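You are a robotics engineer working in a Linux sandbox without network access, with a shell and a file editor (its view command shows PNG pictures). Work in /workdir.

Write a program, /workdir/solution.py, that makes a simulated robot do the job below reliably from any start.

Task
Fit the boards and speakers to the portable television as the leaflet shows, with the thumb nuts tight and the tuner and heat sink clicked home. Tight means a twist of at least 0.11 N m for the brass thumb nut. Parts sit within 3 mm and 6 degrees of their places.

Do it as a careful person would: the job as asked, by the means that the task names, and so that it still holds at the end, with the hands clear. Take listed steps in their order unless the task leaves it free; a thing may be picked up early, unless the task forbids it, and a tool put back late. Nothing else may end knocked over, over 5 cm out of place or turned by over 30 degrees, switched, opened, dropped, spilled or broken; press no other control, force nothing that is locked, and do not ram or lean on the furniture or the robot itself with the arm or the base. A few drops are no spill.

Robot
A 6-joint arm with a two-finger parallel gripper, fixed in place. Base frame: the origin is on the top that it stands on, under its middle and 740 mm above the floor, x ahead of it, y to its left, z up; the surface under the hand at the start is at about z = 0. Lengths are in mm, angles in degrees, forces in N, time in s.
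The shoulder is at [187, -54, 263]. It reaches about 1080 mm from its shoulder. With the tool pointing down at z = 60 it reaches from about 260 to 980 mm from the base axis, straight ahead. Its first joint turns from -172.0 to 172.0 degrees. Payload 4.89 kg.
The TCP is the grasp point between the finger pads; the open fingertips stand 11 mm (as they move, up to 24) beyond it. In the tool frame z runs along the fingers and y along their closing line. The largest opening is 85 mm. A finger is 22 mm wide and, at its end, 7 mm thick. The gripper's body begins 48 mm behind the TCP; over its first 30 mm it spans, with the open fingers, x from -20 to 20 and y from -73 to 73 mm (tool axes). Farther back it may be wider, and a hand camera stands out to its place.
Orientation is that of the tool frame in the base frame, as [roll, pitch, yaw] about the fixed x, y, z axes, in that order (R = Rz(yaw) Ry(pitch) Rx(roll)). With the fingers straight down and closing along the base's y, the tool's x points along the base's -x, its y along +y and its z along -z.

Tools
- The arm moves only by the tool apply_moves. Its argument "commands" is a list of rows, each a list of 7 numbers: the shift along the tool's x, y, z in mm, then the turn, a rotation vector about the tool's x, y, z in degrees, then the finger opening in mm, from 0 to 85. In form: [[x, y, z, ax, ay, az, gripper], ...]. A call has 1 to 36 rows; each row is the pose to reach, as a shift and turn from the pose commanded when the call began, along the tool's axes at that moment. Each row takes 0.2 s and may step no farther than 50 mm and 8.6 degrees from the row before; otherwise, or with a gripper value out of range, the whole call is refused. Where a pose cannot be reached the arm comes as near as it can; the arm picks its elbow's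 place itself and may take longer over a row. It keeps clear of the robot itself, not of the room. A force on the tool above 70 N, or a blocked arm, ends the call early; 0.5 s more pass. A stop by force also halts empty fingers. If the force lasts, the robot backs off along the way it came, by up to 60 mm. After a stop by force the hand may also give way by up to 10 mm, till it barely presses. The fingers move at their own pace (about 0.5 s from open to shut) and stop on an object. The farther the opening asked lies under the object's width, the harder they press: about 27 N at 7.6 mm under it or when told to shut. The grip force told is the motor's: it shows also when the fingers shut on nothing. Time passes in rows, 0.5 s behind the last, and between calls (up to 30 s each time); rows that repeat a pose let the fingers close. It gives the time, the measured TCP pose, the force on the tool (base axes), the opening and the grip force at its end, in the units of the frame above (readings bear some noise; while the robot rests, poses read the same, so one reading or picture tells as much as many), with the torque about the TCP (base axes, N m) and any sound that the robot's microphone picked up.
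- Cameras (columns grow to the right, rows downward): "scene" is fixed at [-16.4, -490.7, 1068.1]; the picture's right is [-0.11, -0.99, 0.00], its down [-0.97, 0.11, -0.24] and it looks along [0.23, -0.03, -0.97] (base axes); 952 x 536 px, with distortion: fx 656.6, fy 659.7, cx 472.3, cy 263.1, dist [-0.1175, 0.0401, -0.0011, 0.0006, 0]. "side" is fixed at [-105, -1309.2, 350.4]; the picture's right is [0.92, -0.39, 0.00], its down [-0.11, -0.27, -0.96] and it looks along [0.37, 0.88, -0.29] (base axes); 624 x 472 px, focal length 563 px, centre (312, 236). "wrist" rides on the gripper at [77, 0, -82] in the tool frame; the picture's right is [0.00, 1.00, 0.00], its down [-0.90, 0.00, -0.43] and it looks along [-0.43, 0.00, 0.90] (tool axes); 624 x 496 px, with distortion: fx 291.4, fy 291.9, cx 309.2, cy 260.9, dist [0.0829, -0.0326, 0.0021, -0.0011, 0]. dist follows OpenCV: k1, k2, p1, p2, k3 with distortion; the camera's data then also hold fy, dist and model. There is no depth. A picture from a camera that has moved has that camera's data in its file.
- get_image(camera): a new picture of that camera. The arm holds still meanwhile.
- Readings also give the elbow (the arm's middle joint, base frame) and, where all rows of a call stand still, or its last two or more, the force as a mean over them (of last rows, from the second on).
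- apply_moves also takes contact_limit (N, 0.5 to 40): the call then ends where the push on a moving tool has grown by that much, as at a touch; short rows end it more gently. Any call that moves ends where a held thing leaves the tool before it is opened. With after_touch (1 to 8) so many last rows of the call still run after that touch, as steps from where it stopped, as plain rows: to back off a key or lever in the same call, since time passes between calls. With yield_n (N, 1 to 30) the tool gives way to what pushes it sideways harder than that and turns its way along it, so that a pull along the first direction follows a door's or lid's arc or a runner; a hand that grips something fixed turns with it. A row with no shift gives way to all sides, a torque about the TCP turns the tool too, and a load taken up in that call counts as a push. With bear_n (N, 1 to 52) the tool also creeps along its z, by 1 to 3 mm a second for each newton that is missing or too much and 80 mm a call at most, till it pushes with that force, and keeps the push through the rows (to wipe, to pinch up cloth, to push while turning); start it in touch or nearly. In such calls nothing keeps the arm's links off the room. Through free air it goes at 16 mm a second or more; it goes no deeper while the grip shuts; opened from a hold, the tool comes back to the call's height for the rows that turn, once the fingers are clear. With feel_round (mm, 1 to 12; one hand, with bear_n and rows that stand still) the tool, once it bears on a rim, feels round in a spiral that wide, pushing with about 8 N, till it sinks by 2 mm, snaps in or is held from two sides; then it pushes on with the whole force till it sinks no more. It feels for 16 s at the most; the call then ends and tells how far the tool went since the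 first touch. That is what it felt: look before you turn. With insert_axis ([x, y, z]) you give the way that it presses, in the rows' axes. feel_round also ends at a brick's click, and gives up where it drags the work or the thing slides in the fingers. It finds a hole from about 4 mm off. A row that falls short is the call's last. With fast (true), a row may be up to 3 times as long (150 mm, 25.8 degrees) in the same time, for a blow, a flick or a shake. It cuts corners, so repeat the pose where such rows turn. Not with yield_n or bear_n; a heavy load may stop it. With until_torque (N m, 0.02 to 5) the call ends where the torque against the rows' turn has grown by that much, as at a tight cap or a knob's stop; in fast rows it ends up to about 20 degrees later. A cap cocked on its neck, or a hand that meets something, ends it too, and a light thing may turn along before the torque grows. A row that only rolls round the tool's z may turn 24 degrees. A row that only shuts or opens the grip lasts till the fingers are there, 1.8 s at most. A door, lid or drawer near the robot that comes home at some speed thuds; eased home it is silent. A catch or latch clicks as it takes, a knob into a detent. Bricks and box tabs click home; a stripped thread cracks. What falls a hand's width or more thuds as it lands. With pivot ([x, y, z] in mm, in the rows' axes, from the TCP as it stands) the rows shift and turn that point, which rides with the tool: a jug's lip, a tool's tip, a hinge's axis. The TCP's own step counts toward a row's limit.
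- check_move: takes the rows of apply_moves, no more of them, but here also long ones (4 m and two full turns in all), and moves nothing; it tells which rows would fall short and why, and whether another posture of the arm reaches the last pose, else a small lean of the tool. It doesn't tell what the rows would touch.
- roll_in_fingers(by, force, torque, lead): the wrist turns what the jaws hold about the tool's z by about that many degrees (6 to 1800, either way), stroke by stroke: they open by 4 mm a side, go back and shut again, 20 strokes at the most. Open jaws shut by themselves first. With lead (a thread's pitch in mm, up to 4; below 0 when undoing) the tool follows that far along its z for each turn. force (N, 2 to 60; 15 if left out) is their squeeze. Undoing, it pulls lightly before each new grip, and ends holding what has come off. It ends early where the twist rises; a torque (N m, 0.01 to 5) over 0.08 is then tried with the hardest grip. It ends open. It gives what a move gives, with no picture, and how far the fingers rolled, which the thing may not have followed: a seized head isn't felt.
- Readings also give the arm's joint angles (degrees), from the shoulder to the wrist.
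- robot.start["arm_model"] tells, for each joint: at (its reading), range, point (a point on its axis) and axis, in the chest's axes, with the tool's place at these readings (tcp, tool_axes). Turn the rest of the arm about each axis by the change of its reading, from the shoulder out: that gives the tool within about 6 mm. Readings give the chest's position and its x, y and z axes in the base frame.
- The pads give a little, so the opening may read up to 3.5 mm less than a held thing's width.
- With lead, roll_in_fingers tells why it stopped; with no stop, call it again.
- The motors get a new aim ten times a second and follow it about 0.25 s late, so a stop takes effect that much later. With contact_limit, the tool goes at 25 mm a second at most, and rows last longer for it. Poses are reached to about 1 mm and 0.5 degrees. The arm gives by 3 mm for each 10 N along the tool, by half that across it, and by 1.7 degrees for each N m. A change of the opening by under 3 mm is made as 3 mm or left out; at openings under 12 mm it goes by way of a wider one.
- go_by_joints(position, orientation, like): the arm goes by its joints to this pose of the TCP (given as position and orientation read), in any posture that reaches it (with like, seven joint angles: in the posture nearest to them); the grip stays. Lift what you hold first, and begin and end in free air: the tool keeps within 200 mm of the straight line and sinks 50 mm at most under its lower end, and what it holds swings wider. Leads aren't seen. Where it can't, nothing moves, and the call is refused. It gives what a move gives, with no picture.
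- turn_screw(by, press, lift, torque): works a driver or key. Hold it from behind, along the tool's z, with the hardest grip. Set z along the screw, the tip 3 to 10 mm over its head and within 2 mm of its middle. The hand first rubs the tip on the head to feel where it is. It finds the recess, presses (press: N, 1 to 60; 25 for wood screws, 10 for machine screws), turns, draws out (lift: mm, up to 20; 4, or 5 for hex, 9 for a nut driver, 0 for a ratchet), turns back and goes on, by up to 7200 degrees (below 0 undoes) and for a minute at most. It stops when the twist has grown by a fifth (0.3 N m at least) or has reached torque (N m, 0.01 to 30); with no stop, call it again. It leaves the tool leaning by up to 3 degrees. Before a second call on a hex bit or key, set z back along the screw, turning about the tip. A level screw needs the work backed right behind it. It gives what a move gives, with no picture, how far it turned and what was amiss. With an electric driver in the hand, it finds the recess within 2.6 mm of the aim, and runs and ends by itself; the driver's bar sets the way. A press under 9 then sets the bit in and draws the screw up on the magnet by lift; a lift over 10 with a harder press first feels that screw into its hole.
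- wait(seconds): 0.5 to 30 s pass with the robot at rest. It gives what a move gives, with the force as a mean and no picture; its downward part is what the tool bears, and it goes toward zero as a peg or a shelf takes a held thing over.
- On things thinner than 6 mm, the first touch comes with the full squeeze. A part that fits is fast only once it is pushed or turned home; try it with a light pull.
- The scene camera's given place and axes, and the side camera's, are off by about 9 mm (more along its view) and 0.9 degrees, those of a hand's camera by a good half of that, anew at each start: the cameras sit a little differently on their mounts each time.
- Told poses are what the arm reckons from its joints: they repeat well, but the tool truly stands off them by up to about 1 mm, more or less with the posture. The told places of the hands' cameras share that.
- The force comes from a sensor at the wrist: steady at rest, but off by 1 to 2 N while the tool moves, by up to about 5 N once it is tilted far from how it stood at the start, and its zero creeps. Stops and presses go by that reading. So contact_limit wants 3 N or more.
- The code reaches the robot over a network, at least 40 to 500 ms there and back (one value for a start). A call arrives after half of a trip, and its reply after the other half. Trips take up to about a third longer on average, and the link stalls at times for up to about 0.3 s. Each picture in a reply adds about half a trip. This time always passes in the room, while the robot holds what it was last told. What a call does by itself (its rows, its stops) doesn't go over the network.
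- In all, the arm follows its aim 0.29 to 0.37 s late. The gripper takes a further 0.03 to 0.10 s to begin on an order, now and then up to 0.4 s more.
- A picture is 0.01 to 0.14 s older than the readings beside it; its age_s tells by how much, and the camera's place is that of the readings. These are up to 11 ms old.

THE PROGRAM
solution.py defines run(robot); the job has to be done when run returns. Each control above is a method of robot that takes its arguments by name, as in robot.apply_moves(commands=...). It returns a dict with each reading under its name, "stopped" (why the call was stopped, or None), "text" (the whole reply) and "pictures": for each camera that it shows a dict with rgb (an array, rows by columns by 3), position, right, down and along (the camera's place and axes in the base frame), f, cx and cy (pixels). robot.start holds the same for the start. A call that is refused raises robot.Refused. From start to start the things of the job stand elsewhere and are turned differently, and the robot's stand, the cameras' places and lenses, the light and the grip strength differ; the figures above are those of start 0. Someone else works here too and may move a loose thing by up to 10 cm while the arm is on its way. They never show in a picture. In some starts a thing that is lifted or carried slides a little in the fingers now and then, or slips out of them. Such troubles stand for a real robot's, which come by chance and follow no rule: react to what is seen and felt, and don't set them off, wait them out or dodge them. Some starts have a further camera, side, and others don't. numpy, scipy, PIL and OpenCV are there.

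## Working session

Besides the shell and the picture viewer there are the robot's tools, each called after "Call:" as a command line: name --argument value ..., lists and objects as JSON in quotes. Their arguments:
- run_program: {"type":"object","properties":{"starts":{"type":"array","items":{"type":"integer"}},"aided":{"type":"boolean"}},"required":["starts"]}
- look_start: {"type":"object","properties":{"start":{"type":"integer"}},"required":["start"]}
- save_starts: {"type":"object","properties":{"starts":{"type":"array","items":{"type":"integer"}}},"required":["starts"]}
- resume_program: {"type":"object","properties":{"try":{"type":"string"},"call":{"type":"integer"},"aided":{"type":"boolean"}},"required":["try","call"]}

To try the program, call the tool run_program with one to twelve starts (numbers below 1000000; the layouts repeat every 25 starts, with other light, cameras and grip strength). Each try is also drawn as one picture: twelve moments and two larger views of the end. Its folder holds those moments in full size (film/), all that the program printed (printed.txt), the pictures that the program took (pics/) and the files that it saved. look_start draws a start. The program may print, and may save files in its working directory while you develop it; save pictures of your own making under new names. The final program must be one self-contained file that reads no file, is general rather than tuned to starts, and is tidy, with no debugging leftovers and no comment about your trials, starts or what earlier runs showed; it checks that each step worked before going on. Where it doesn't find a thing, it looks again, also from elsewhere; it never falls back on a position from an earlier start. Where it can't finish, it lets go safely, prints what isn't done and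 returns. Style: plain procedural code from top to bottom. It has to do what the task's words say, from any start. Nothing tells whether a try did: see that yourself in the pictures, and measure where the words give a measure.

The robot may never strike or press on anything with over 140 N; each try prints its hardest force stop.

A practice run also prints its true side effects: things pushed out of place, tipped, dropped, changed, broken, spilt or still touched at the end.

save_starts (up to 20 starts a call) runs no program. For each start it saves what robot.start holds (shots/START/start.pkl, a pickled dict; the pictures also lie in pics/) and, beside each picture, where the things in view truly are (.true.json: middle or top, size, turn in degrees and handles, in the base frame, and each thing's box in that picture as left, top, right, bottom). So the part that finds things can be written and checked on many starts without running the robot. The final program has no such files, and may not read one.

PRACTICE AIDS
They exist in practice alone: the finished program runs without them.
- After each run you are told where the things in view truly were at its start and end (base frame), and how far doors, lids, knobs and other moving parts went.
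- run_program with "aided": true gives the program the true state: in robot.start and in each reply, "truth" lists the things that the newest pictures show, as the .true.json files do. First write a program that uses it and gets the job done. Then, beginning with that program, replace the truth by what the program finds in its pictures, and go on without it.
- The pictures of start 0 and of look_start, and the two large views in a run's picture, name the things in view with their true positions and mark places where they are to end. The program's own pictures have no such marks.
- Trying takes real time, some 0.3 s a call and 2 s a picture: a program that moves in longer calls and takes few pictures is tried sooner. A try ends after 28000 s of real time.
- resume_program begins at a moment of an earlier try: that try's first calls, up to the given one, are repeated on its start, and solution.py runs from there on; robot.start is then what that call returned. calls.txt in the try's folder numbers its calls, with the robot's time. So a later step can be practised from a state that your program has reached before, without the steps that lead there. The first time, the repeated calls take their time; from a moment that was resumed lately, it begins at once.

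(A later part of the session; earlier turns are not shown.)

View /workdir/pics/a.png

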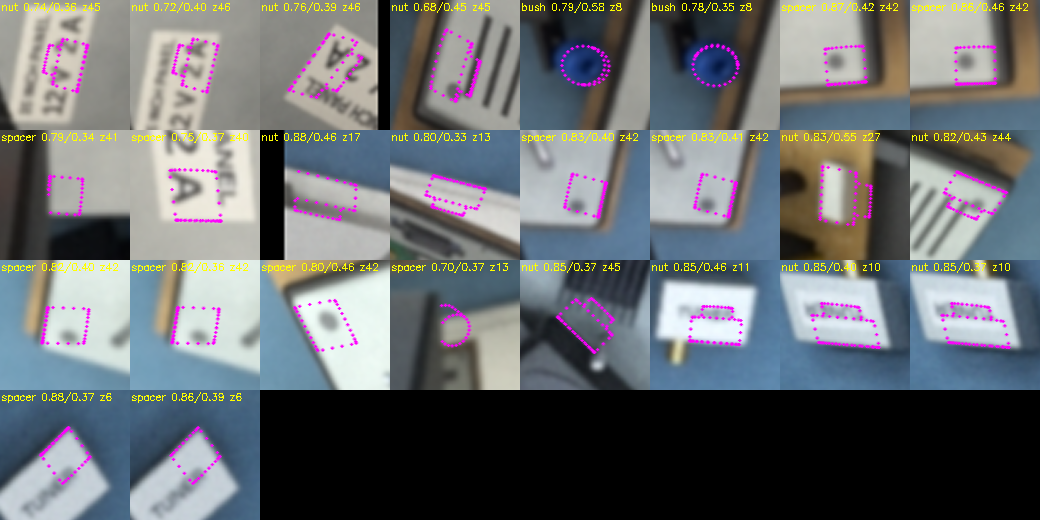

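```bash
cd /workdir && wc -l src/* dev/*.py && cat mk.sh && cat src/a_base.py src/b_models.py
```

```text
    61 src/a_base.py
   108 src/b_models.py
   215 src/c_fit.py
   120 src/d_arm.py
   251 src/e_move.py
    93 src/f_find.py
    97 src/g_kinds.py
   122 src/h_see.py
    59 src/i_plan.py
   247 src/j_handle.py
    11 src/k_job.py
    53 dev/ba.py
    14 dev/ba2.py
    61 dev/dv.py
    21 dev/e1.py
    39 dev/e2.py
    25 dev/e3.py
    20 dev/e4.py
    41 dev/e5.py
    18 dev/fake.py
    16 dev/kin0.py
    20 dev/lib0.py
    18 dev/m1.py
    17 dev/m2.py
    28 dev/m3.py
     9 dev/m4.py
    13 dev/m5.py
    16 dev/m6.py
    42 dev/m7.py
    31 dev/meas.py
    27 dev/overlay.py
    28 dev/t1.py
    13 dev/t2.py
    14 dev/t3.py
    16 dev/t4.py
    12 dev/t5.py
     7 dev/t6.py
     7 dev/t7.py
     7 dev/t8.py
     8 dev/t9.py
    15 dev/u1.py
     8 dev/u2.py
    14 dev/u3.py
     4 dev/u4.py
    21 dev/u5.py
    12 dev/u6.py
    15 dev/u7.py
    12 dev/u8.py
    31 dev/u9.py
    23 dev/v1.py
    25 dev/v2.py
    25 dev/v3.py
    33 dev/v4.py
    10 dev/v5.py
    14 dev/vis0.py
    27 dev/wrap.py
  2314 total
#!/bin/bash
cd /workdir; cat src/[a-x]_*.py dev/wrap.py dev/$1.py > solution.py; python3 -m pyflakes solution.py 2>/dev/null; python3 -c "import solution"
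"""Fit the boards and speakers to the portable television.

Every thing is found by fitting the edges of a small solid model to the hand camera's pictures.
The same models keep the arm clear of the bench. Poses are 4 x 4 matrices; units are mm, degrees and N.
"""
from functools import cache, partial
from itertools import chain, islice, product
from types import SimpleNamespace as Bag

import cv2
import numpy as np
from numpy.linalg import inv, norm
from scipy.spatial.transform import Rotation

UP = np.array([0.0, 0.0, 1.0])
BOTH = (0, 180)
state = Bag()


# ---------------------------------------------------------------- poses

def shift(x=0.0, y=0.0, z=0.0):
    pose = np.eye(4)
    pose[:3, 3] = x, y, z
    return pose


def turn(x=0.0, y=0.0, z=0.0):
    pose = np.eye(4)
    pose[:3, :3] = cv2.Rodrigues(np.radians([float(x), float(y), float(z)]))[0]
    return pose


def to_pose(row):
    return shift(*row[:3]) @ turn(*row[3:6])


def to_row(pose):
    return np.r_[pose[:3, 3], Rotation.from_matrix(pose[:3, :3]).as_rotvec(degrees=True)]


def carry(pose, points):
    return np.asarray(points, float) @ pose[:3, :3].T + pose[:3, 3]


def heading(pose):
    return np.degrees(np.arctan2(pose[1, 0], pose[0, 0]))


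def tilt(pose):
    return np.degrees(np.arccos(np.clip(pose[2, 2], -1, 1)))


def apart(a, b):
    return norm(a[:2, 3] - b[:2, 3])


def blend(a, b, share):
    return a @ to_pose(share * to_row(inv(a) @ b))


# ---------------------------------------------------------------- models

def oblong(length, width, x=0.0, y=0.0):
    return np.array([[-1, -1], [1, -1], [1, 1], [-1, 1]]) * [length / 2, width / 2] + [x, y]


def oval(length, width, x=0.0, y=0.0):
    angles = np.radians(np.arange(0, 360, 15))
    return np.c_[np.cos(angles), np.sin(angles)] * [length / 2, width / 2] + [x, y]


def disc(diameter, x=0.0, y=0.0):
    return oval(diameter, diameter, x, y)


def solid(outline, low, high, top=1.0, sides=0.4, crease=True):
    """An upright prism. top and sides weigh its edges in a fit; without crease only its silhouette counts."""
    return Bag(outline=outline, low=low, high=high, top=top, sides=sides, crease=crease, sign=0, face=UP)


def block(outline, low, high):
    """A prism that only hides things and stands in the way."""
    return solid(outline, low, high, 0, 0)


def mark(outline, height, sign=0, weight=1.0, face=UP):
    """A flat outline that is brighter (1) or darker (-1) inside, or either (0)."""
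    return Bag(outline=outline, low=height, high=height, top=weight, sides=0, crease=True, sign=sign * face[2], face=face)


def make_model(pieces, spacing=3.0):
    """Edge samples, half-spaces and boxes (middle, half sizes, corner radius) of solids and marks."""
    samples, hulls, boxes = [], [], []

    def add_edge(a, b, face, other, crease, sign, weight):
        count = max(1, round(norm(b - a) / spacing))
        for share in (np.arange(count) + 0.5) / count if weight else ():
            samples.append(np.r_[a + share * (b - a), (b - a) / norm(b - a), face, other, crease, sign, weight])

    for piece in pieces:
        corners = np.c_[piece.outline, np.zeros(len(piece.outline))]
        along = np.roll(corners, -1, 0) - corners
        outward = np.cross(along, UP) / norm(along, axis=1)[:, None]
        low, high, flat = piece.low * UP, piece.high * UP, piece.low == piece.high
        for k, (a, b) in enumerate(zip(corners, corners + along)):
            add_edge(a + high, b + high, piece.face, piece.face if flat else outward[k], piece.crease, piece.sign, piece.top)
            add_edge(a + low, b + low, -UP, outward[k], piece.crease, 0, piece.sides / 2)
            add_edge(a + low, a + high, outward[k - 1], outward[k], False, 0, piece.sides)
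        if not flat:
            hulls.append((np.r_[outward, [UP, -UP]], np.r_[(outward * corners).sum(1), piece.high, -piece.low]))
            half = (np.ptp(corners, axis=0) + high - low) / 2
            boxes.append(np.r_[corners.mean(0) + (low + high) / 2, half, half[0] * (len(corners) > 4)])
    table = np.array(samples).reshape(-1, 15)
    return Bag(points=table[:, :3], along=table[:, 3:6], face=table[:, 6:9], other=table[:, 9:12],
               crease=table[:, 12] > 0, sign=table[:, 13], weight=table[:, 14], hulls=hulls, boxes=np.array(boxes))


def ring_model(*pieces):
    return make_model([*pieces, mark(disc(5.6), pieces[0].high - 0.3, -1, 0.5), mark(disc(5.6), 0.3, -1, 0.5, -UP)])


def board_model(pieces):
    holes = [mark(disc(size, x), THICK, sign, 0.6) for x in (-88, 88) for size, sign in ((12.3, 0), (5.6, -1))]
    return make_model([solid(oblong(200, 56), 0, THICK, 1, 0)] + holes + pieces, 4)


# The television's frame lies on the table under its middle: x along it, y toward the leaflet.
PLATE, STUD_TOP, PEG_TOP, THICK = 34.0, 58.0, 54.0, 1.6
STUDS = [(-138, 70), (38, 70), (-38, -2), (138, -2)]
PEGS = [(-140, -78), (-40, -78), (40, -78), (140, -78)]

TV = make_model(
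    [block(oblong(370, 258), 0, 12), block(oblong(348, 232), 12, 31), solid(oblong(340, 224), 32, PLATE, 0.2, 0.4, False),
     mark(oblong(60, 28, -125, -4), PLATE, 1, 0.5)]
    + [block(oblong(16, 62, x), 12, 36) for x in (-178, 178)]
    + [mark(disc(6, x, y), PLATE + 0.2, -1, 0.7) for x in (-160, 0, 160) for y in (-102, 102)]
    + [mark(oblong(3, 28, 74.8 + 8 * k, 88), PLATE + 0.1, -1, 0.3) for k in range(11)]
    + [solid(disc(5, *at), PLATE, STUD_TOP - 1, 0, 0.7) for at in STUDS]
    + [solid(disc(5, *at), PLATE, PEG_TOP - 3, 0, 0.7) for at in PEGS])
BENCH = make_model([
    block(oblong(172, 132, -302.5, -36), 0, 4), block(oblong(172, 8, -302.5, -94), 4, 16), block(oblong(172, 8, -302.5, 22), 4, 16),
    block(oblong(420, 160, 575, 252), 0, 8), block(oblong(290, 90, 592, 97), 0, 90), block(oblong(400, 280, 935, 190), 0, 360),
    block(oblong(4000, 200, 0, 475), 0, 2000), block(oblong(900, 900, -1030, 0), 0, 150)]
    + [block(oblong(400, width, tip + 200, y), 0, 13) for tip, y, width in
       ((480, 15, 24), (507, -25, 16), (477, -66, 16), (510, -105, 16), (470, -145, 16))])
CARD = make_model([block(oblong(420, 303, 0, 151.5), -20, -0.5), mark(oblong(420, 303, 0, 151.5), 0, 1)], 10)
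LEAN = turn(x=61)
CARD_FOOT = make_model([block(oblong(424, 165, 0, 90), 0, 5)])
STAND = make_model([block(disc(250), 0, 60), block(oblong(290, 354, 16, -54), 58, 102), block(disc(54, -78, -178), 100, 1100)])
TABLE = make_model([block(oblong(5000, 5000), -100, 0)])

SPACER, BUSH = ring_model(solid(disc(13), 0, 12)), ring_model(solid(disc(15), 0, 10))
NUT = ring_model(solid(disc(19.8), 4.5, 14), solid(disc(12), 0, 4.5, 0))
BROWN = board_model([solid(oblong(30, 22), THICK, 24.2), solid(disc(16, -41, 8), THICK, 21.6),
                     solid(oblong(18, 8, -42, -18), THICK, 13.6), solid(oblong(20, 7, 40, -20), THICK, 9.4)])
GREEN = board_model([solid(oblong(17.5, 13, 0, 21.7), THICK, 14.3), solid(oblong(16, 6, 60, -20), THICK, 6.4),
                     mark(oblong(40.8, 28.8, -30, -8), 6.1, 1), mark(oblong(35, 35, 31, -6), 6.1, 1),
                     mark(oblong(18, 18, 31, -6), 3, -1, 0.5)])
TUNER_CASE = make_model([block(oblong(35.7, 23.7), 0, 16)])
TUNER = make_model([solid(oblong(35.7, 23.7), 0, 16), mark(oblong(26, 12), 16.3, 1, 0.5), block(oblong(8, 10, -8, -17), 4, 12)])
FINS = [mark(oblong(0.1, 26, x), 18, 0, 0.15) for x in np.linspace(-10.2, 10.2, 6)]
SINK_TOP = make_model(FINS, 2)
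SINK = make_model([solid(oblong(30, 30), 0, 3.5, 0.5, 2), block(oblong(22, 30), 3.5, 17.8)] + FINS
                  + [solid(oblong(1.4, 30, x), 3.5, 18, 0.7, 0.5, False) for x in (-14.3, 14.3)], 2)
SPEAKER = make_model([solid(oblong(74, 34), 0, 23, 0.5), solid(oblong(118, 18), 10, 12.4, 1, 0), mark(oval(61.8, 27.8), 24.4, 0, 0.7)]
                     + [mark(disc(6.8, x), 12.4, 0, 0.5) for x in (-50, 50)])
```

```bash
cd /workdir && cat src/c_fit.py src/g_kinds.py
```

```text
# ---------------------------------------------------------------- pictures and edge fitting

def edge_directions(log):
    """The doubled angle of the edge at each pixel, as a vector that is about 1 long on a clear edge."""
    dx, dy = cv2.Sobel(log, -1, 1, 0, scale=1 / 8), cv2.Sobel(log, -1, 0, 1, scale=1 / 8)
    ones = np.ones((1, 3), np.float32)
    xx, yy, xy = (cv2.transform(square, ones) for square in (dx * dx, dy * dy, dx * dy))
    return np.dstack([xx - yy, 2 * xy]) / (xx + yy + 0.06 ** 2)[..., None]


def make_view(picture, eye, screens=()):
    """A picture with its lens, the camera's pose and the things that ride in front of the camera."""
    rgb = cv2.GaussianBlur(picture["rgb"].astype(np.float32), (0, 0), 0.6)
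    log = np.log(rgb + 10)
    return Bag(rgb=rgb, log=log, grain=edge_directions(log), eye=eye, screens=list(screens),
               focus=np.array([picture["f"], picture.get("fy", picture["f"])]),
               centre=np.array([picture["cx"], picture["cy"]]), lens=picture.get("dist", np.zeros(5)))


def project(view, points):
    q = (points - view.eye[:3, 3]) @ view.eye[:3, :3]
    depth = np.maximum(q[..., 2], 1e-3)
    x, y = q[..., 0] / depth, q[..., 1] / depth
    k1, k2, p1, p2 = view.lens[:4]
    r = np.minimum(x * x + y * y, 2.2)
    s = 1 + r * (k1 + r * k2) + 2 * (p1 * y + p2 * x)
    return np.stack([x * s + p2 * r, y * s + p1 * r], -1) * view.focus + view.centre


def sample(image, pixels):
    return cv2.remap(image, np.clip(pixels, -9, 9999).astype(np.float32), None, cv2.INTER_LINEAR)


def hidden(points, eye, model, pose):
    """Which points the model's solids hide from the eye."""
    local = inv(pose)
    points = carry(local, points)
    rays = carry(local, eye) - points
    result = np.zeros(len(points), bool)
    for normals, offsets in model.hulls:
        rate = rays @ normals.T + 1e-9
        reach = (offsets - 0.1 - points @ normals.T) / rate
        result |= np.where(rate < 0, reach, 0).max(1) < np.where(rate > 0, reach, 1).min(1)
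    return result


def shown(view, points, others=()):
    """Which points lie in the picture with neither the hand nor the other things in front of them."""
    pixels = project(view, points)
    keep = np.all((pixels > 3) & (pixels < np.subtract(view.rgb.shape[1::-1], 4)), 1)
    for model, pose in [*view.screens, *others]:
        keep[keep] = ~hidden(points[keep], view.eye[:3, 3], model, pose)
    return keep


def edges_seen(model, pose, view, others=()):
    """The model's edge samples that the view shows: their numbers, pixels and inward normals."""
    sight = carry(inv(pose), view.eye[:3, 3]) - model.points
    face, other = (sight * model.face).sum(1) > 0, (sight * model.other).sum(1) > 0
    seen = np.flatnonzero((face != other) | (face & model.crease))
    points = carry(pose, model.points[seen])
    pixels = project(view, points)
    along = project(view, carry(pose, model.points[seen] + 0.1 * model.along[seen])) - pixels
    keep = shown(view, points, [(model, pose), *others])
    normals = along[:, ::-1] * [1, -1] / (norm(along, axis=1)[:, None] + 1e-9)
    return seen[keep], pixels[keep], normals[keep]


def find_edges(view, pixels, normals, signs, reach):
    """How far along each normal the best edge lies in the picture, and how clear it is (0 to 1)."""
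    steps = np.arange(-reach - 1, reach + 1.1, 0.5)
    profile = sample(view.rgb, pixels[:, None] + normals[:, None] * steps[:, None])
    slope = (profile[:, 2:] - profile[:, :-2]) / (profile.mean((1, 2), keepdims=True) + 10)
    strength = norm(slope, axis=2) * (signs[:, None] * slope.sum(2) >= 0)
    before, here, after = strength[:, :-2], strength[:, 1:-1], strength[:, 2:]
    clear = here ** 2 / (here ** 2 + 0.06 ** 2) * (here > before) * (here >= after)
    best = (clear * here ** 0.3 * np.exp(-0.7 * (steps[2:-2] / reach) ** 2)).argmax(1)
    before, here, after, clear = (a[np.arange(len(best)), best] for a in (before, here, after, clear))
    return steps[2:-2][best] + 0.25 * np.clip((after - before) / (2 * here - before - after + 1e-6), -1, 1), clear


def adjust(model, views, arrange, slack, reaches, others=()):
    """Edge fit over free numbers. arrange(numbers) gives the model's pose and each view's camera pose.

    slack is how far each number is likely to lie from zero. Returns the numbers and the share of edges that agree.
    """
    slack = np.array(slack, float)
    numbers, support = np.zeros(len(slack)), 0.0

    def arranged(values):
        pose, eyes = arrange(values)
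        return pose, [Bag(**{**vars(view), "eye": eye}) for view, eye in zip(views, eyes)]

    for reach in reaches:
        pose, current = arranged(numbers)
        nudged = [arranged(numbers + 0.01 * unit) for unit in np.eye(len(slack))]
        rows = []
        for k, view in enumerate(current):
            seen, pixels, normals = edges_seen(model, pose, view, others)
            if len(seen):
                offsets, clear = find_edges(view, pixels, normals, model.sign[seen], reach)
                rates = [((project(v[k], carry(p, model.points[seen])) - pixels) * normals).sum(1) / 0.01 for p, v in nudged]
                rows.append(np.c_[offsets, clear, model.weight[seen], np.transpose(rates) * slack])
        if sum(map(len, rows)) < 8:
            return numbers, 0.0
        table = np.concatenate(rows)
        (offsets, clear, weights), rates = table[:, :3].T, table[:, 3:]
        step = np.zeros(len(slack))
        for width in np.geomspace(reach, reach / 4, 4):
            trust = weights * clear / (1 + ((offsets - rates @ step) / width) ** 2) ** 2
            step = np.linalg.solve((rates.T * trust) @ rates + np.eye(len(slack)),
                                   (rates.T * trust) @ offsets - numbers / np.maximum(slack, 1e-9))
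        numbers = numbers + step * slack
        support = np.average(clear * np.exp(-(offsets - rates @ step) ** 4), weights=weights)
    return numbers, support


def fit(model, pose, views, slack, reaches=(4, 3, 2, 1.5), others=(), frame=None):
    """Refine a pose; slack holds its likely error along and about its own axes, or those of the frame."""
    frame = pose if frame is None else frame
    eyes, within = [view.eye for view in views], inv(frame) @ pose
    numbers, support = adjust(model, views, lambda n: (frame @ to_pose(n) @ within, eyes), slack, reaches, others)
    return frame @ to_pose(numbers) @ within, support


def best_of(fits):
    return max(fits, key=lambda result: result[1], default=(None, 0.0))


def scan(model, poses, view, span, step):
    """Slide each pose over a level grid. Returns (score, pose) for each, the best match of edge directions first."""
    line = np.arange(-span, span + step / 2, step)
    grid = np.array([(x, y, 0) for x in line for y in line])
    grain = cv2.GaussianBlur(view.grain, (0, 0), max(0.6 * step * view.focus[0] / norm(poses[0][:3, 3] - view.eye[:3, 3]), 0.3))
    results = []
    for pose in poses:
        seen, _, normals = edges_seen(model, pose, view)
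        scores = np.zeros(len(grid))
        if len(seen):
            wanted = np.c_[normals[:, 0] ** 2 - normals[:, 1] ** 2, 2 * normals.prod(1)] * model.weight[seen, None]
            found = sample(grain, project(view, carry(pose, model.points[seen]) + grid[:, None]))
            scores = (found * wanted).sum((1, 2)) / (model.weight[seen].sum() + 0.15 * model.weight.sum())
        results.append((scores.max(), shift(*grid[scores.argmax()]) @ pose))
    return sorted(results, key=lambda result: -result[0])


# ---------------------------------------------------------------- spotting things by outline and colour

def likeness(colours, ranges):
    """How well colours (redness, blueness, brightness) lie within ranges, from 0 to 1."""
    low, high = np.transpose(ranges).astype(np.float32)
    return np.clip(np.minimum(colours - low, high - colours).min(-1) / 0.12 + 0.5, 0, 1)


def make_map(view, height, span, pitch, others):
    """The picture laid flat on a level plane round the place that the camera looks at, with colours and edge directions."""
    ahead = view.eye[:3, :3] @ [0, -0.2, 1]
    middle = view.eye[:3, 3] + ahead * (height - view.eye[2, 3]) / min(ahead[2], -0.6)
    ticks = np.arange(-span, span, pitch, dtype=np.float32)
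    points = np.dstack([*np.meshgrid(ticks + middle[0], ticks + middle[1]), np.full((len(ticks),) * 2, height)])
    log = sample(view.log, project(view, points))
    coarse = points[2::4, 2::4]
    visible = shown(view, coarse.reshape(-1, 3), others).reshape(coarse.shape[:2])
    level = log.mean(2)
    usual = np.median(level[2::4, 2::4][visible]) if visible.any() else 0
    colours = np.dstack([log[..., 0] - log[..., 1] - state.white[0], log[..., 2] - log[..., 1] - state.white[1], level - usual])
    return Bag(view=view, points=points, pitch=pitch, colours=colours.astype(np.float32), grain=edge_directions(log),
               visible=cv2.resize(visible.astype(np.float32), level.shape))


def make_look(outlines, height, pitch, yaws, colour, patches=None):
    """How a thing's top looks: its outlines, and its colour within the first of them or within the patches."""
    return Bag(outlines=outlines, height=height, pitch=pitch, yaws=yaws, colour=colour, patches=patches or outlines[:1])


def spot(look, flat, most):
    """The likeliest poses of a thing on a map: where its top's outline and its colour both match."""
    shrink = max(1, round(look.pitch / flat.pitch))
    pitch = shrink * flat.pitch
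    colour, grain, points = (cv2.resize(image, None, fx=1 / shrink, fy=1 / shrink, interpolation=cv2.INTER_AREA) for image in
                             (likeness(flat.colours, look.colour) * flat.visible, flat.grain, flat.points))
    grain = cv2.split(cv2.GaussianBlur(grain, (0, 0), 0.7))
    model = make_model([mark(outline, 0) for outline in look.outlines], pitch)
    size = int(norm(model.points, axis=1).max() / pitch) + 3
    best, best_yaw = np.zeros_like(colour), np.zeros_like(colour)
    for yaw in look.yaws:
        spin = turn(z=yaw)
        face, edges = np.zeros((2 * size + 1,) * 2, np.float32), np.zeros((2, 2 * size + 1, 2 * size + 1), np.float32)
        for outline in look.patches:
            cv2.fillPoly(face, [np.round(16 * (outline @ spin[:2, :2].T / pitch + size)).astype(np.int32)], 1.0, shift=4)
        x, y = np.round(carry(spin, model.points)[:, :2] / pitch + size).astype(int).T
        a, b = carry(spin, model.along)[:, :2].T
        for kernel, wanted in zip(edges, (b * b - a * a, -2 * a * b)):
            np.add.at(kernel, (y, x), wanted / len(wanted))
        score = sum(map(correlate, grain, edges)) * np.maximum(correlate(colour, face / face.sum()), 0)
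        best_yaw[score > best] = yaw
        best = np.maximum(best, score)
    found = []
    while len(found) < most and best.max() > 0.08:
        y, x = np.unravel_index(best.argmax(), best.shape)
        found.append(Bag(score=best[y, x], point=points[y, x], yaw=best_yaw[y, x]))
        cv2.circle(best, (int(x), int(y)), int(0.7 * size), 0, -1)
    return found


def correlate(image, kernel):
    return cv2.filter2D(image, -1, kernel, borderType=cv2.BORDER_CONSTANT)


def along_sight(view, point, height):
    """Where the line of sight through a point meets another height."""
    eye = view.eye[:3, 3]
    return eye + (point - eye) * (height - eye[2]) / (point[2] - eye[2])


# ---------------------------------------------------------------- the kinds of parts

FACES = [np.eye(4), turn(y=90), turn(y=-90), turn(x=90), turn(x=-90), turn(x=180)]
ACROSS = (90, 270)


def pinches(width, floor, x=0.0, y=0.0, yaws=(0,), cost=0.0, leans=(12, 24, 36, 48, 58)):
    """Grips from above across a thing's y (turned by yaw), with the fingertips' lowest corner at the floor."""
    grips = []
    for yaw, lean, (play, tight) in product(yaws, (0, *leans, *np.negative(leans)), ((14, 0), (7, 6))):
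        corner = np.sign(lean)
        tips = shift(x, y, floor + 5 * abs(np.sin(np.radians(lean)))) @ turn(z=yaw) @ turn(y=-lean) @ DOWN
        grips.append(Bag(pose=tips @ shift(-6 * corner, 0, -finger_length(width)), width=width, opening=min(width + play, 85),
                         release=min(width + play / 3 + 2, 85), cost=cost + tight + 0.5 * abs(lean) + 4 * abs(corner)))
    return grips


def edge_pinches(*places):
    return [grip for x in places for grip in pinches(56, -4, x, 0, BOTH, abs(x) / 5)]


def lying(size, face):
    """The pose of a body of this size that lies on a face, with its middle over the origin."""
    return shift(0, 0, np.abs(face[2, :3]) @ size / 2) @ face @ shift(0, 0, -size[2] / 2)


def best_face(grip):
    """The most upright of the faces on which a grip can set a thing down."""
    return next((face for face in FACES if (face @ grip.pose)[2, 2] < -0.45 and abs((face @ grip.pose)[2, 1]) < 0.4), FACES[0])


def rescue_grips(size, faces):
    """Grips for a thing that has fallen over. Those that can stand it up again cost least."""
    grips = []
    for face in faces:
        length, width, height = np.abs(face[:3, :3]) @ size
        for (across, yaws), floor in product(((width, BOTH), (length, ACROSS)), np.arange(2, 0.7 * height, height / 5)):
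            for grip in pinches(across, floor, 0, 0, yaws, 60 + 2 * floor, (20, 33, 45)):
                grip.pose = inv(lying(size, face)) @ grip.pose
                grip.cost += tilt(best_face(grip))
                grips.append(grip)
    return grips


def make_kind(name, count, model, size, turns, entry, clear, flips, look, grips):
    """size: its body's box. turns: in how many ways it fits its place. entry: how far it slides on.

    clear: the least support of a sighting. flips: the turns that its outline leaves open.
    """
    board, ring, boxes = size[0] > 100, turns > 2, pack_boxes([(model, np.eye(4))])
    faces = [] if board else FACES[1:3] + FACES[5:] if ring else FACES[1:]
    grips = [grip for grip in grips + rescue_grips(size, faces)
             if gap_to_boxes(place_balls(grip.pose, hand_shape(grip.width + 4)), boxes) > 0.7]
    sides = {(size[k], size[2]): size[1 - k] for k in (0, 1) if not board}
    looks = [make_look([oblong(*side)], 0.75 * height, look.pitch, range(0, 180, 9), look.colour) for side, height in sides.items()]
    lies = [turn(y=angle) for angle in range(0, 181 if model is NUT else 91, 30)] if ring else FACES[:1] + faces
    return Bag(name=name, count=count, model=model, size=np.array(size), look=look, looks=[look] + looks, lies=lies,
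               grips=sorted(grips, key=lambda grip: grip.cost), spins=[turn(z=angle) for angle in np.arange(turns) * 360 / turns],
               entry=entry, clear=clear, flips=flips, board=board, ring=ring, radius=norm(model.points[:, :2], axis=1).max(),
               slack=np.array([4, 4, 8 * board, 10 * board, 5 * board, 5 * (not ring)]))


ANY, GREY, DARK = (-3, 3), (-0.13, 0.16), (-0.25, 0.25)
BROWN_TINT, GREEN_TINT = [(0.07, 0.45), (-0.6, -0.15), ANY], [(-0.9, -0.18), (-0.5, 0), ANY]
KINDS = Bag(
    brown=make_kind(
        "brown supply board", 1, BROWN, (200, 56, THICK), 1, 12, 0.72, BOTH,
        make_look([oblong(200, 56)], THICK, 3, range(0, 180, 3), BROWN_TINT),
        edge_pinches(0, 25, -25, 50, -50) + pinches(30, 12, 0, 0, ACROSS, 25) + pinches(22, 12, 0, 0, BOTH, 25)),
    green=make_kind(
        "green signal board", 1, GREEN, (200, 56, THICK), 1, 12, 0.6, BOTH,
        make_look([oblong(200, 56)], THICK, 3, range(0, 180, 3), GREEN_TINT),
        edge_pinches(23, -23, 50, -50) + pinches(17.5, 4, 0, 21.7, ACROSS, 40) + pinches(13, 7, 0, 21.7, BOTH, 50)),
    speaker=make_kind(
        "slim speaker", 2, SPEAKER, (74, 34, 24), 2, 10, 0.45, (0,),
        make_look([oval(62, 28), oblong(74, 34)], 24, 2, range(0, 180, 9), [GREY, GREY, (-2, 0.25)]),
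        pinches(34, 8) + pinches(34, 8, 20, cost=20) + pinches(34, 8, -20, cost=20) + pinches(74, 15, 0, 0, (90,), 25)
        + pinches(18, 2, 52, cost=60) + pinches(18, 2, -52, cost=60)),
    tuner=make_kind(
        "tuner", 1, TUNER, (36, 24, 16), 1, 5, 0.62, BOTH,
        make_look([oblong(35.7, 23.7)], 16, 2, range(0, 180, 12), [GREY, GREY, (0, 3)]),
        pinches(36, 7, 0, 0, ACROSS) + pinches(24, 7, 9, 0, BOTH, 15)),
    sink=make_kind(
        "heat sink", 1, SINK, (30, 30, 18), 2, 5, 0.5, (0, 90),
        make_look([oblong(30, 30)], 18, 2, range(0, 90, 10), [DARK, DARK, (-3, -0.35)]),
        pinches(30, 8, 0, 0, (90,)) + pinches(30, 8, cost=5)),
    nut=make_kind(
        "brass thumb nut", 4, NUT, (19.4, 19.4, 14), 24, 10.4, 0.78, (0,),
        make_look([disc(19.7)], 14, 1, [0], [(-0.12, 0.45), (-0.9, 0.1), (-0.6, 3)]), pinches(19.4, 6)),
    bush=make_kind(
        "blue bush", 4, BUSH, (15, 15, 10), 24, 20, 0.68, (0,),
        make_look([disc(15)], 10, 1, [0], [(-0.8, -0.28), (0.33, 0.9), ANY]), pinches(15, 2)),
    spacer=make_kind(
        "white spacer", 4, SPACER, (13, 13, 12), 24, 24, 0.72, (0,),
        make_look([disc(13)], 12, 1, [0], [GREY, GREY, (0, 3)]), pinches(13, 2)))
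```

```bash
cd /workdir && cat src/d_arm.py src/e_move.py
```

```text
# ---------------------------------------------------------------- the arm and what it must keep clear of

SHOULDER = np.array([60.0, 0.0, 263.0])
UPPER, FORE, OFFSET, LINK, HAND = 425.0, 392.0, 133.5, 100.0, 242.0
LIMITS = np.array([[-167, -92, 9, -64, -150, -172], [167, 109, 156, 270, 150, 172]])
DOWN = np.diag([-1.0, 1.0, -1.0, 1.0])


def cross(a, b):
    return np.array([a[1] * b[2] - a[2] * b[1], a[2] * b[0] - a[0] * b[2], a[0] * b[1] - a[1] * b[0]])


def joints_for(tool, side):
    """Joint angles for a tool pose with the wrist bent to this side (1 or -1), or None."""
    z = tool[:3, 2]
    wrist = tool[:3, 3] - HAND * z - SHOULDER
    if norm(wrist[:2]) < OFFSET + 20:
        return None
    pan = np.arctan2(wrist[1], wrist[0]) - np.arcsin(OFFSET / norm(wrist[:2]))
    ahead, left = np.array([np.cos(pan), np.sin(pan), 0]), np.array([-np.sin(pan), np.cos(pan), 0])
    if abs(z @ left) > 0.85:
        return None
    pitch = np.arctan2(-side * z @ ahead, -side * z[2])
    link = np.sin(pitch) * UP - np.cos(pitch) * ahead
    u, v = (wrist + LINK * link) @ ahead, (wrist + LINK * link)[2]
    bend = (u * u + v * v - UPPER ** 2 - FORE ** 2) / (2 * UPPER * FORE)
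    if abs(bend) > 1:
        return None
    elbow = np.arccos(bend)
    lift = np.arctan2(u, v) - np.arctan2(FORE * np.sin(elbow), UPPER + FORE * bend)
    roll = np.arctan2(cross(link, tool[:3, 0]) @ z, link @ tool[:3, 0])
    joints = np.degrees([pan, lift, elbow, lift + elbow - pitch, side * np.arccos(z @ left), roll])
    joints[[0, 3]] = (joints[[0, 3]] + [180, 76]) % 360 - [180, 76]
    return joints if np.all((LIMITS[0] < joints) & (joints < LIMITS[1])) else None


def rod(a, b, radius, count):
    share = np.linspace(0, 1, count)[:, None]
    return np.c_[a + share * (b - a), np.full(count, radius)]


def arm_shape(joints):
    """The tool's pose and balls (x, y, z, radius) along the upper arm, the forearm and the wrist."""
    pan, lift, elbow, wrist_pitch, bend, roll = np.radians(joints)
    ahead, left = np.array([np.cos(pan), np.sin(pan), 0]), np.array([-np.sin(pan), np.cos(pan), 0])
    knee = SHOULDER + UPPER * (np.sin(lift) * ahead + np.cos(lift) * UP)
    end = knee + FORE * (np.sin(lift + elbow) * ahead + np.cos(lift + elbow) * UP)
    pitch = lift + elbow - wrist_pitch
    link = np.sin(pitch) * UP - np.cos(pitch) * ahead
    wrist = end + OFFSET * left - LINK * link
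    z = np.cos(bend) * left - np.sin(bend) * (np.sin(pitch) * ahead + np.cos(pitch) * UP)
    x = np.cos(roll) * link + np.sin(roll) * cross(z, link)
    tool = np.eye(4)
    tool[:3] = np.c_[x, cross(z, x), z, wrist + HAND * z]
    upper = np.r_[rod(SHOULDER - 150 * UP, SHOULDER + 20 * UP, 60, 6), rod(SHOULDER + 38 * left, SHOULDER + 158 * left, 60, 4),
                  rod(SHOULDER + 138 * left, knee + 138 * left, 50, 12)]
    fore = rod(knee + 7 * left, end + 7 * left, 40, 12)
    fore[:3, 3] = 66, 60, 54
    joint = np.r_[rod(end - 13 * left, end + 127 * left, 40, 4), rod(wrist + 110 * link, wrist, 40, 4),
                  rod(wrist - 20 * z, wrist + 60 * z, 40, 3)]
    return tool, upper, fore, joint


def finger_length(opening):
    """How far the fingertips stand beyond the TCP."""
    return np.sqrt(57.1 ** 2 - (opening / 2 - 4.9) ** 2) - 32.3


def hand_shape(opening):
    """Balls that fill the fingers, the gripper's body and the camera, in the tool's frame."""
    tip, y = finger_length(opening), opening / 2
    finger = [(x, y + out, tip - 1.75, 1.75) for x in np.linspace(-9.25, 9.25, 5) for out in (1.75, 5.25)]
    finger += [(x, y + r, tip - back, r) for back, r in ((7, 3.5), (14, 3.5), (23, 6), (34, 7)) for x in (r - 11, 0, 11 - r)]
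    finger += [(x, *rest) for x in (-7, 7) for rest in ((y + 11, tip - 50, 12), (y + 20, tip - 52, 12), (y / 2 + 12, -62, 12))]
    finger += [(0, y / 2 + 40, -62, 13), (0, 57, -80, 15)]
    body = [(0, 0, -105, 42), (0, 0, -145, 40), (82, 0, -100, 26), (55, 0, -122, 22), (-48, 0, -105, 22)]
    return np.r_[finger, np.multiply(finger, [1, -1, 1, 1]), body]


def hand_model(opening):
    """The parts of the hand that hide things from its camera."""
    tip, y = finger_length(opening), opening / 2
    fingers = [block(oblong(length, far - near, 0, side * (near + far) / 2), -100, end) for side in (-1, 1)
               for length, near, far, end in ((23, y, y + 9, tip + 0.5), (23, y, y + 14, tip - 18), (40, y, y + 36, tip - 36),
                                              (40, 8, y + 9, tip - 52))]
    return make_model(fingers + [block(oblong(80, 90), -160, -62)])


def place_balls(pose, balls):
    return np.c_[carry(pose, balls[:, :3]), balls[:, 3]]


def pack_boxes(things):
    """The boxes of (model, pose) pairs as arrays in the base frame."""
    return Bag(middle=np.concatenate([carry(pose, model.boxes[:, :3]) for model, pose in things]),
               axes=np.array([pose[:3, :3] for model, pose in things for _ in model.boxes]),
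               size=np.concatenate([model.boxes[:, 3:] for model, _ in things]))


def gap_to_boxes(balls, boxes, steep=1.0):
    """The least gap between balls and boxes; a gap above a box counts steep times."""
    local = np.abs((balls[None, :, :3] - boxes.middle[:, None]) @ boxes.axes)
    half, corner = boxes.size[:, None, :3], boxes.size[:, None, 3]
    beside = norm(np.maximum(local[..., :2] - half[..., :2] + corner[..., None], 0), axis=2) - corner - balls[:, 3]
    above = steep * (local[..., 2] - half[..., 2] - balls[:, 3])
    return (np.hypot(np.maximum(beside, 0), np.maximum(above, 0)) + np.minimum(np.maximum(beside, above), 0)).min()


def gap_between(a, b):
    return (norm(a[:, None, :3] - b[:, :3], axis=2) - a[:, None, 3] - b[:, 3]).min()


def clearance(joints, hand, boxes, steep=1.0):
    """The gap between arm and room, or below zero where the arm comes too near itself."""
    tool, upper, fore, wrist = arm_shape(joints)
    hand = place_balls(tool, hand)
    own = min(gap_between(hand, np.r_[upper, fore]), gap_between(wrist, upper)) - 28
    return own if own < 0 else min(gap_to_boxes(hand, boxes, steep), gap_to_boxes(np.r_[fore, wrist + [0, 0, 0, 12]], boxes))


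# ---------------------------------------------------------------- moving

CRUISE = 80.0


def note(reply):
    """Keep a reply's readings."""
    state.reply = reply
    state.tool = shift(*reply["position"])
    state.tool[:3, :3] = Rotation.from_euler("xyz", reply["orientation"], degrees=True).as_matrix()
    state.joints = np.delete(reply["joint angles"], 2)
    state.side = 1 if state.joints[4] > 0 else -1


def rows_for(poses):
    origin = inv(state.aim)
    return [[*map(float, to_row(origin @ pose)), float(state.grip)] for pose in poses]


def stride(a, b, step=46.0):
    """How many rows the way from a to b needs."""
    row = to_row(inv(a) @ b)
    return max(norm(row[:3]) / step, norm(row[3:]) / 8)


def line(a, b, step=46.0):
    count = max(1, int(np.ceil(stride(a, b, step))))
    return [blend(a, b, k / count) for k in range(1, count + 1)]


def follow(poses, **options):
    """Move through the poses, a row each. Returns whether the last was reached."""
    poses = list(poses)
    while poses:
        count = 1
        while count < min(len(poses), 36) and norm(to_row(inv(state.aim) @ poses[count])[3:]) < 170:
            count += 1
        note(state.robot.apply_moves(commands=rows_for(poses[:count]), **options))
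        end, poses = poses[count - 1], poses[count:]
        if state.reply["stopped"] or stride(end, state.tool, 8) > 1:
            state.aim = state.tool
            return False
        loaded = options or norm(state.reply["contact_force"]) > 4
        state.aim = end if loaded else blend(end, state.tool, 0.4)
    return True


def go_straight(goal, step=46.0):
    return follow(line(state.aim, goal, step) + [goal])


def set_fingers(opening):
    state.grip = opening
    note(state.robot.apply_moves(commands=rows_for([state.aim])))
    return state.reply["opening"]


def things(without=None):
    """Model and pose of all that stands on the bench, the table first."""
    return state.fixtures + [(part.kind.model, part.pose) for part in state.parts if part is not without]


def obstacles(without=None):
    return pack_boxes(things(without))


def load_shape(model, grip):
    """Small balls round a held thing's foot and top, in the tool's frame."""
    points = [box[:3] + (box[3:6] - 1) * corner for box in model.boxes
              for corner in product(np.linspace(-1, 1, 2 + int(box[3] / 12)), (-1, 1), (-1, 1))]
    return place_balls(inv(grip), np.c_[points, np.ones(len(points))])


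def path_gap(poses, side, hand, boxes):
    """The least clearance along a path, or -1 where the arm cannot follow it."""
    least, last = np.inf, None
    for pose in poses:
        joints = joints_for(pose, side)
        if joints is None or last is not None and np.abs(joints - last).max() > 40:
            return -1.0
        least, last = min(least, clearance(joints, hand, boxes, 3)), joints
        if least < 0:
            break
    return least


def lowest(tool, hand):
    balls = place_balls(tool, hand)
    return (balls[:, 2] - balls[:, 3]).min()


def ways_up(pose, side, hand, boxes):
    """Paths from a pose to cruising height and above, sliding out from under an overhang where needed."""
    rise = max(CRUISE - lowest(pose, hand), 0)
    slides = [(far * np.cos(a), far * np.sin(a)) for far in (50, 90) for a in np.radians(range(0, 360, 45))]
    for margin, slide in [(1, (0, 0)), *product((6, 2), slides)]:
        corners = [pose, shift(0, 0, 20) @ pose, shift(*slide, 20) @ pose] if any(slide) else [pose]
        corners.append(shift(*slide, max(rise, 20 * any(slide))) @ pose)
        checked = [p for a, b in zip(corners, corners[1:]) for p in line(a, b, 12)]
        if path_gap(checked[1:] or checked, side, hand, boxes) > margin:
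            break
    else:
        return []
    ways = [corners]
    for extra in (50, 110, 180, 260):
        top = shift(0, 0, extra) @ corners[-1]
        if path_gap(line(ways[-1][-1], top), side, hand, boxes) < 8:
            break
        ways.append(corners[:-1] + [top])
    return ways


def swing(a, b, hand, boxes, margin):
    """Tool poses along a straight line in joint space, or None where it comes too low or too near something."""
    count = int(max(stride(arm_shape(a)[0], arm_shape(b)[0]), np.abs(b - a).max() / 10)) + 1
    while True:
        steps = np.linspace(a, b, count + 1)
        tools = [arm_shape(joints)[0] for joints in steps]
        longest = max(map(stride, tools, tools[1:]))
        if longest <= 1:
            break
        count = int(count * longest) + 1
    for joints, tool in zip(steps[:0:-1], tools[:0:-1]):
        if lowest(tool, hand) < CRUISE - 5 or clearance(joints, hand, boxes) < margin:
            return None
    return tools[1:]


def detour(a, b, side, hand, boxes, margin):
    """Tool poses from posture a to posture b by way of others, found by growing a random tree from each end."""
    dice, trees = np.random.default_rng(0), ([[a]], [[b]])
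    for k in range(600):
        near, far = trees[k % 2], trees[1 - k % 2]
        path = near[dice.integers(len(near))]
        new = path[-1] + dice.normal(size=6) * [12, 15, 15, 15, 10, 30] * dice.choice([0.3, 1, 2])
        other = min(far, key=lambda way: norm(way[-1] - new))
        sound = joints_for(arm_shape(new)[0], side)
        if sound is not None and norm(sound - new) < 1 and swing(path[-1], new, hand, boxes, margin):
            near.append(path + [new])
            if swing(new, other[-1], hand, boxes, margin):
                stops, poses = (near[-1] + other[::-1])[::-1 if k % 2 else 1], []
                while len(stops) > 1:
                    legs = ((n, swing(stops[0], stops[n], hand, boxes, margin)) for n in range(len(stops) - 1, 0, -1))
                    n, leg = next((n, leg) for n, leg in legs if leg)
                    stops, poses = stops[n:], poses + leg + leg[-1:]
                return poses
    return None


def find_route(start, goal, side, hand, boxes):
    """Rows from start to goal: up, across and down."""
    ups, downs = ways_up(start, side, hand, boxes), ways_up(goal, side, hand, boxes)
    pairs = sorted(product(range(len(ups)), range(len(downs))), key=sum)
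    for k, (up, down) in enumerate((ups[i], downs[j]) for i, j in pairs + pairs[-1:]):
        a, b = joints_for(up[-1], side), joints_for(down[-1], side)
        margin = np.clip(0.8 * min(clearance(end, hand, boxes) for end in (a, b)), 1, 20)
        across = swing(a, b, hand, boxes, margin) if k < len(pairs) else detour(a, b, side, hand, boxes, margin)
        if across:
            legs = [[p for a, b in zip(way, way[1:]) if stride(a, b) > 0.01 for p in line(a, b) + [b]] for way in (up, down[::-1])]
            return legs[0] + across + across[-1:] + legs[1]
    return None


def in_reach(poses):
    """The robot's own verdict on a path."""
    rows = np.array(rows_for(poses[::-1][::len(poses) // 36 + 1][::-1]))
    for before, row in zip(rows, rows[1:]):
        if norm(row[3:6] - before[3:6]) > 180:
            row[3:6] *= 1 - 360 / norm(row[3:6])
    text = state.robot.check_move(commands=rows.tolist())["text"]
    if "fall short" in text: log("SHORT", text[:400], rows[-1])
    return "fall short" not in text


def change_side(hand, boxes):
    """Flip the wrist to its other posture, over the most open place."""
    spots = [turn(z=pan) @ shift(400, 0, 240) @ DOWN for pan in range(-130, 131, 10)]
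    spots = [shift(*SHOULDER[:2]) @ spot for spot in spots]
    room = [min(gap_to_boxes(np.array([[*spot[:2, 3], 480, 290]]), boxes), 60) - 0.1 * apart(spot, state.tool) for spot in spots]
    for k in np.argsort(room)[::-1][:4]:
        here = spots[k] @ turn(z=np.clip(state.joints[5], -120, 120) - joints_for(spots[k], state.side)[5])
        route = find_route(state.aim, here, state.side, hand, boxes)
        if route and in_reach(route) and follow(route):
            there = here @ turn(z=180)
            angles = Rotation.from_matrix(there[:3, :3]).as_euler("xyz", degrees=True)
            like = np.insert(joints_for(there, -state.side), 2, 0)
            try:
                note(state.robot.go_by_joints(position=there[:3, 3].tolist(), orientation=angles.tolist(), like=like.tolist()))
            except state.robot.Refused:
                continue
            state.aim = state.tool
            return


def travel(goal, side, opening=None):
    """Bring the tool to a pose by a clear way. Returns whether it got there."""
    hand = np.r_[hand_shape(state.reply["opening"]), hand_shape(state.grip if opening is None else opening)]
    if state.held:
        hand = np.r_[hand, load_shape(state.held.kind.model, state.held.pose)]
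    boxes = obstacles()
    if side != state.side:
        change_side(hand, boxes)
    route = side == state.side and find_route(state.aim, goal, side, hand, boxes)
    if not route or not in_reach(route):
        return False
    state.grip = state.grip if opening is None else opening
    return follow(route)


def effort(joints, origin):
    """About how many seconds lie between two postures."""
    return np.abs(joints - origin).max() / 40 + 15 * (joints[4] * origin[4] < 0)


def snap():
    """A picture from the hand's camera, placed by the tool's reading and the camera's mount."""
    picture = state.robot.get_image(camera="wrist")["pictures"]["wrist"]
    told = camera_pose(picture)
    told[:3, 3] = carry(state.tool, state.lens_place)
    view = make_view(picture, told @ state.mount, [(hand_model(state.reply["opening"]), state.tool)])
    view.told = told
    return view


def camera_pose(picture):
    pose = shift(*picture["position"])
    pose[:3, :3] = Rotation.from_matrix(np.transpose([picture["right"], picture["down"], picture["along"]])).as_matrix()
    return pose


def look_at(point, distance, near=None):
    """A picture of a point from about straight above it, or from as steep a side as the arm allows."""
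    near = state.joints if near is None else near
    aim = np.append(state.lens_place + distance * np.array([-0.16, 0, 0.99]), 1)
    hand, boxes = hand_shape(state.grip), obstacles()
    sight = pack_boxes(state.fixtures[1:])
    first = heading(arm_shape(near)[0] @ DOWN)
    options = []
    for lean, yaw, side in product((0, 15, -15, 30, -30, 45), range(0, 360, 30), (1, -1)):
        axes = turn(z=first + yaw) @ turn(y=-lean) @ DOWN
        tool = shift(*(point - (axes @ aim)[:3])) @ axes
        joints = joints_for(tool, side)
        if joints is not None:
            options.append((effort(joints, near) + abs(lean) / 5, len(options), tool, joints, side))
    for _, _, tool, joints, side in sorted(options):
        ray = rod(carry(tool, state.lens_place), point + 45 * UP, 8, 12)
        if clearance(joints, hand, boxes) > 20 and gap_to_boxes(ray, sight) > 0 and travel(tool, side):
            return snap()
    return None
```

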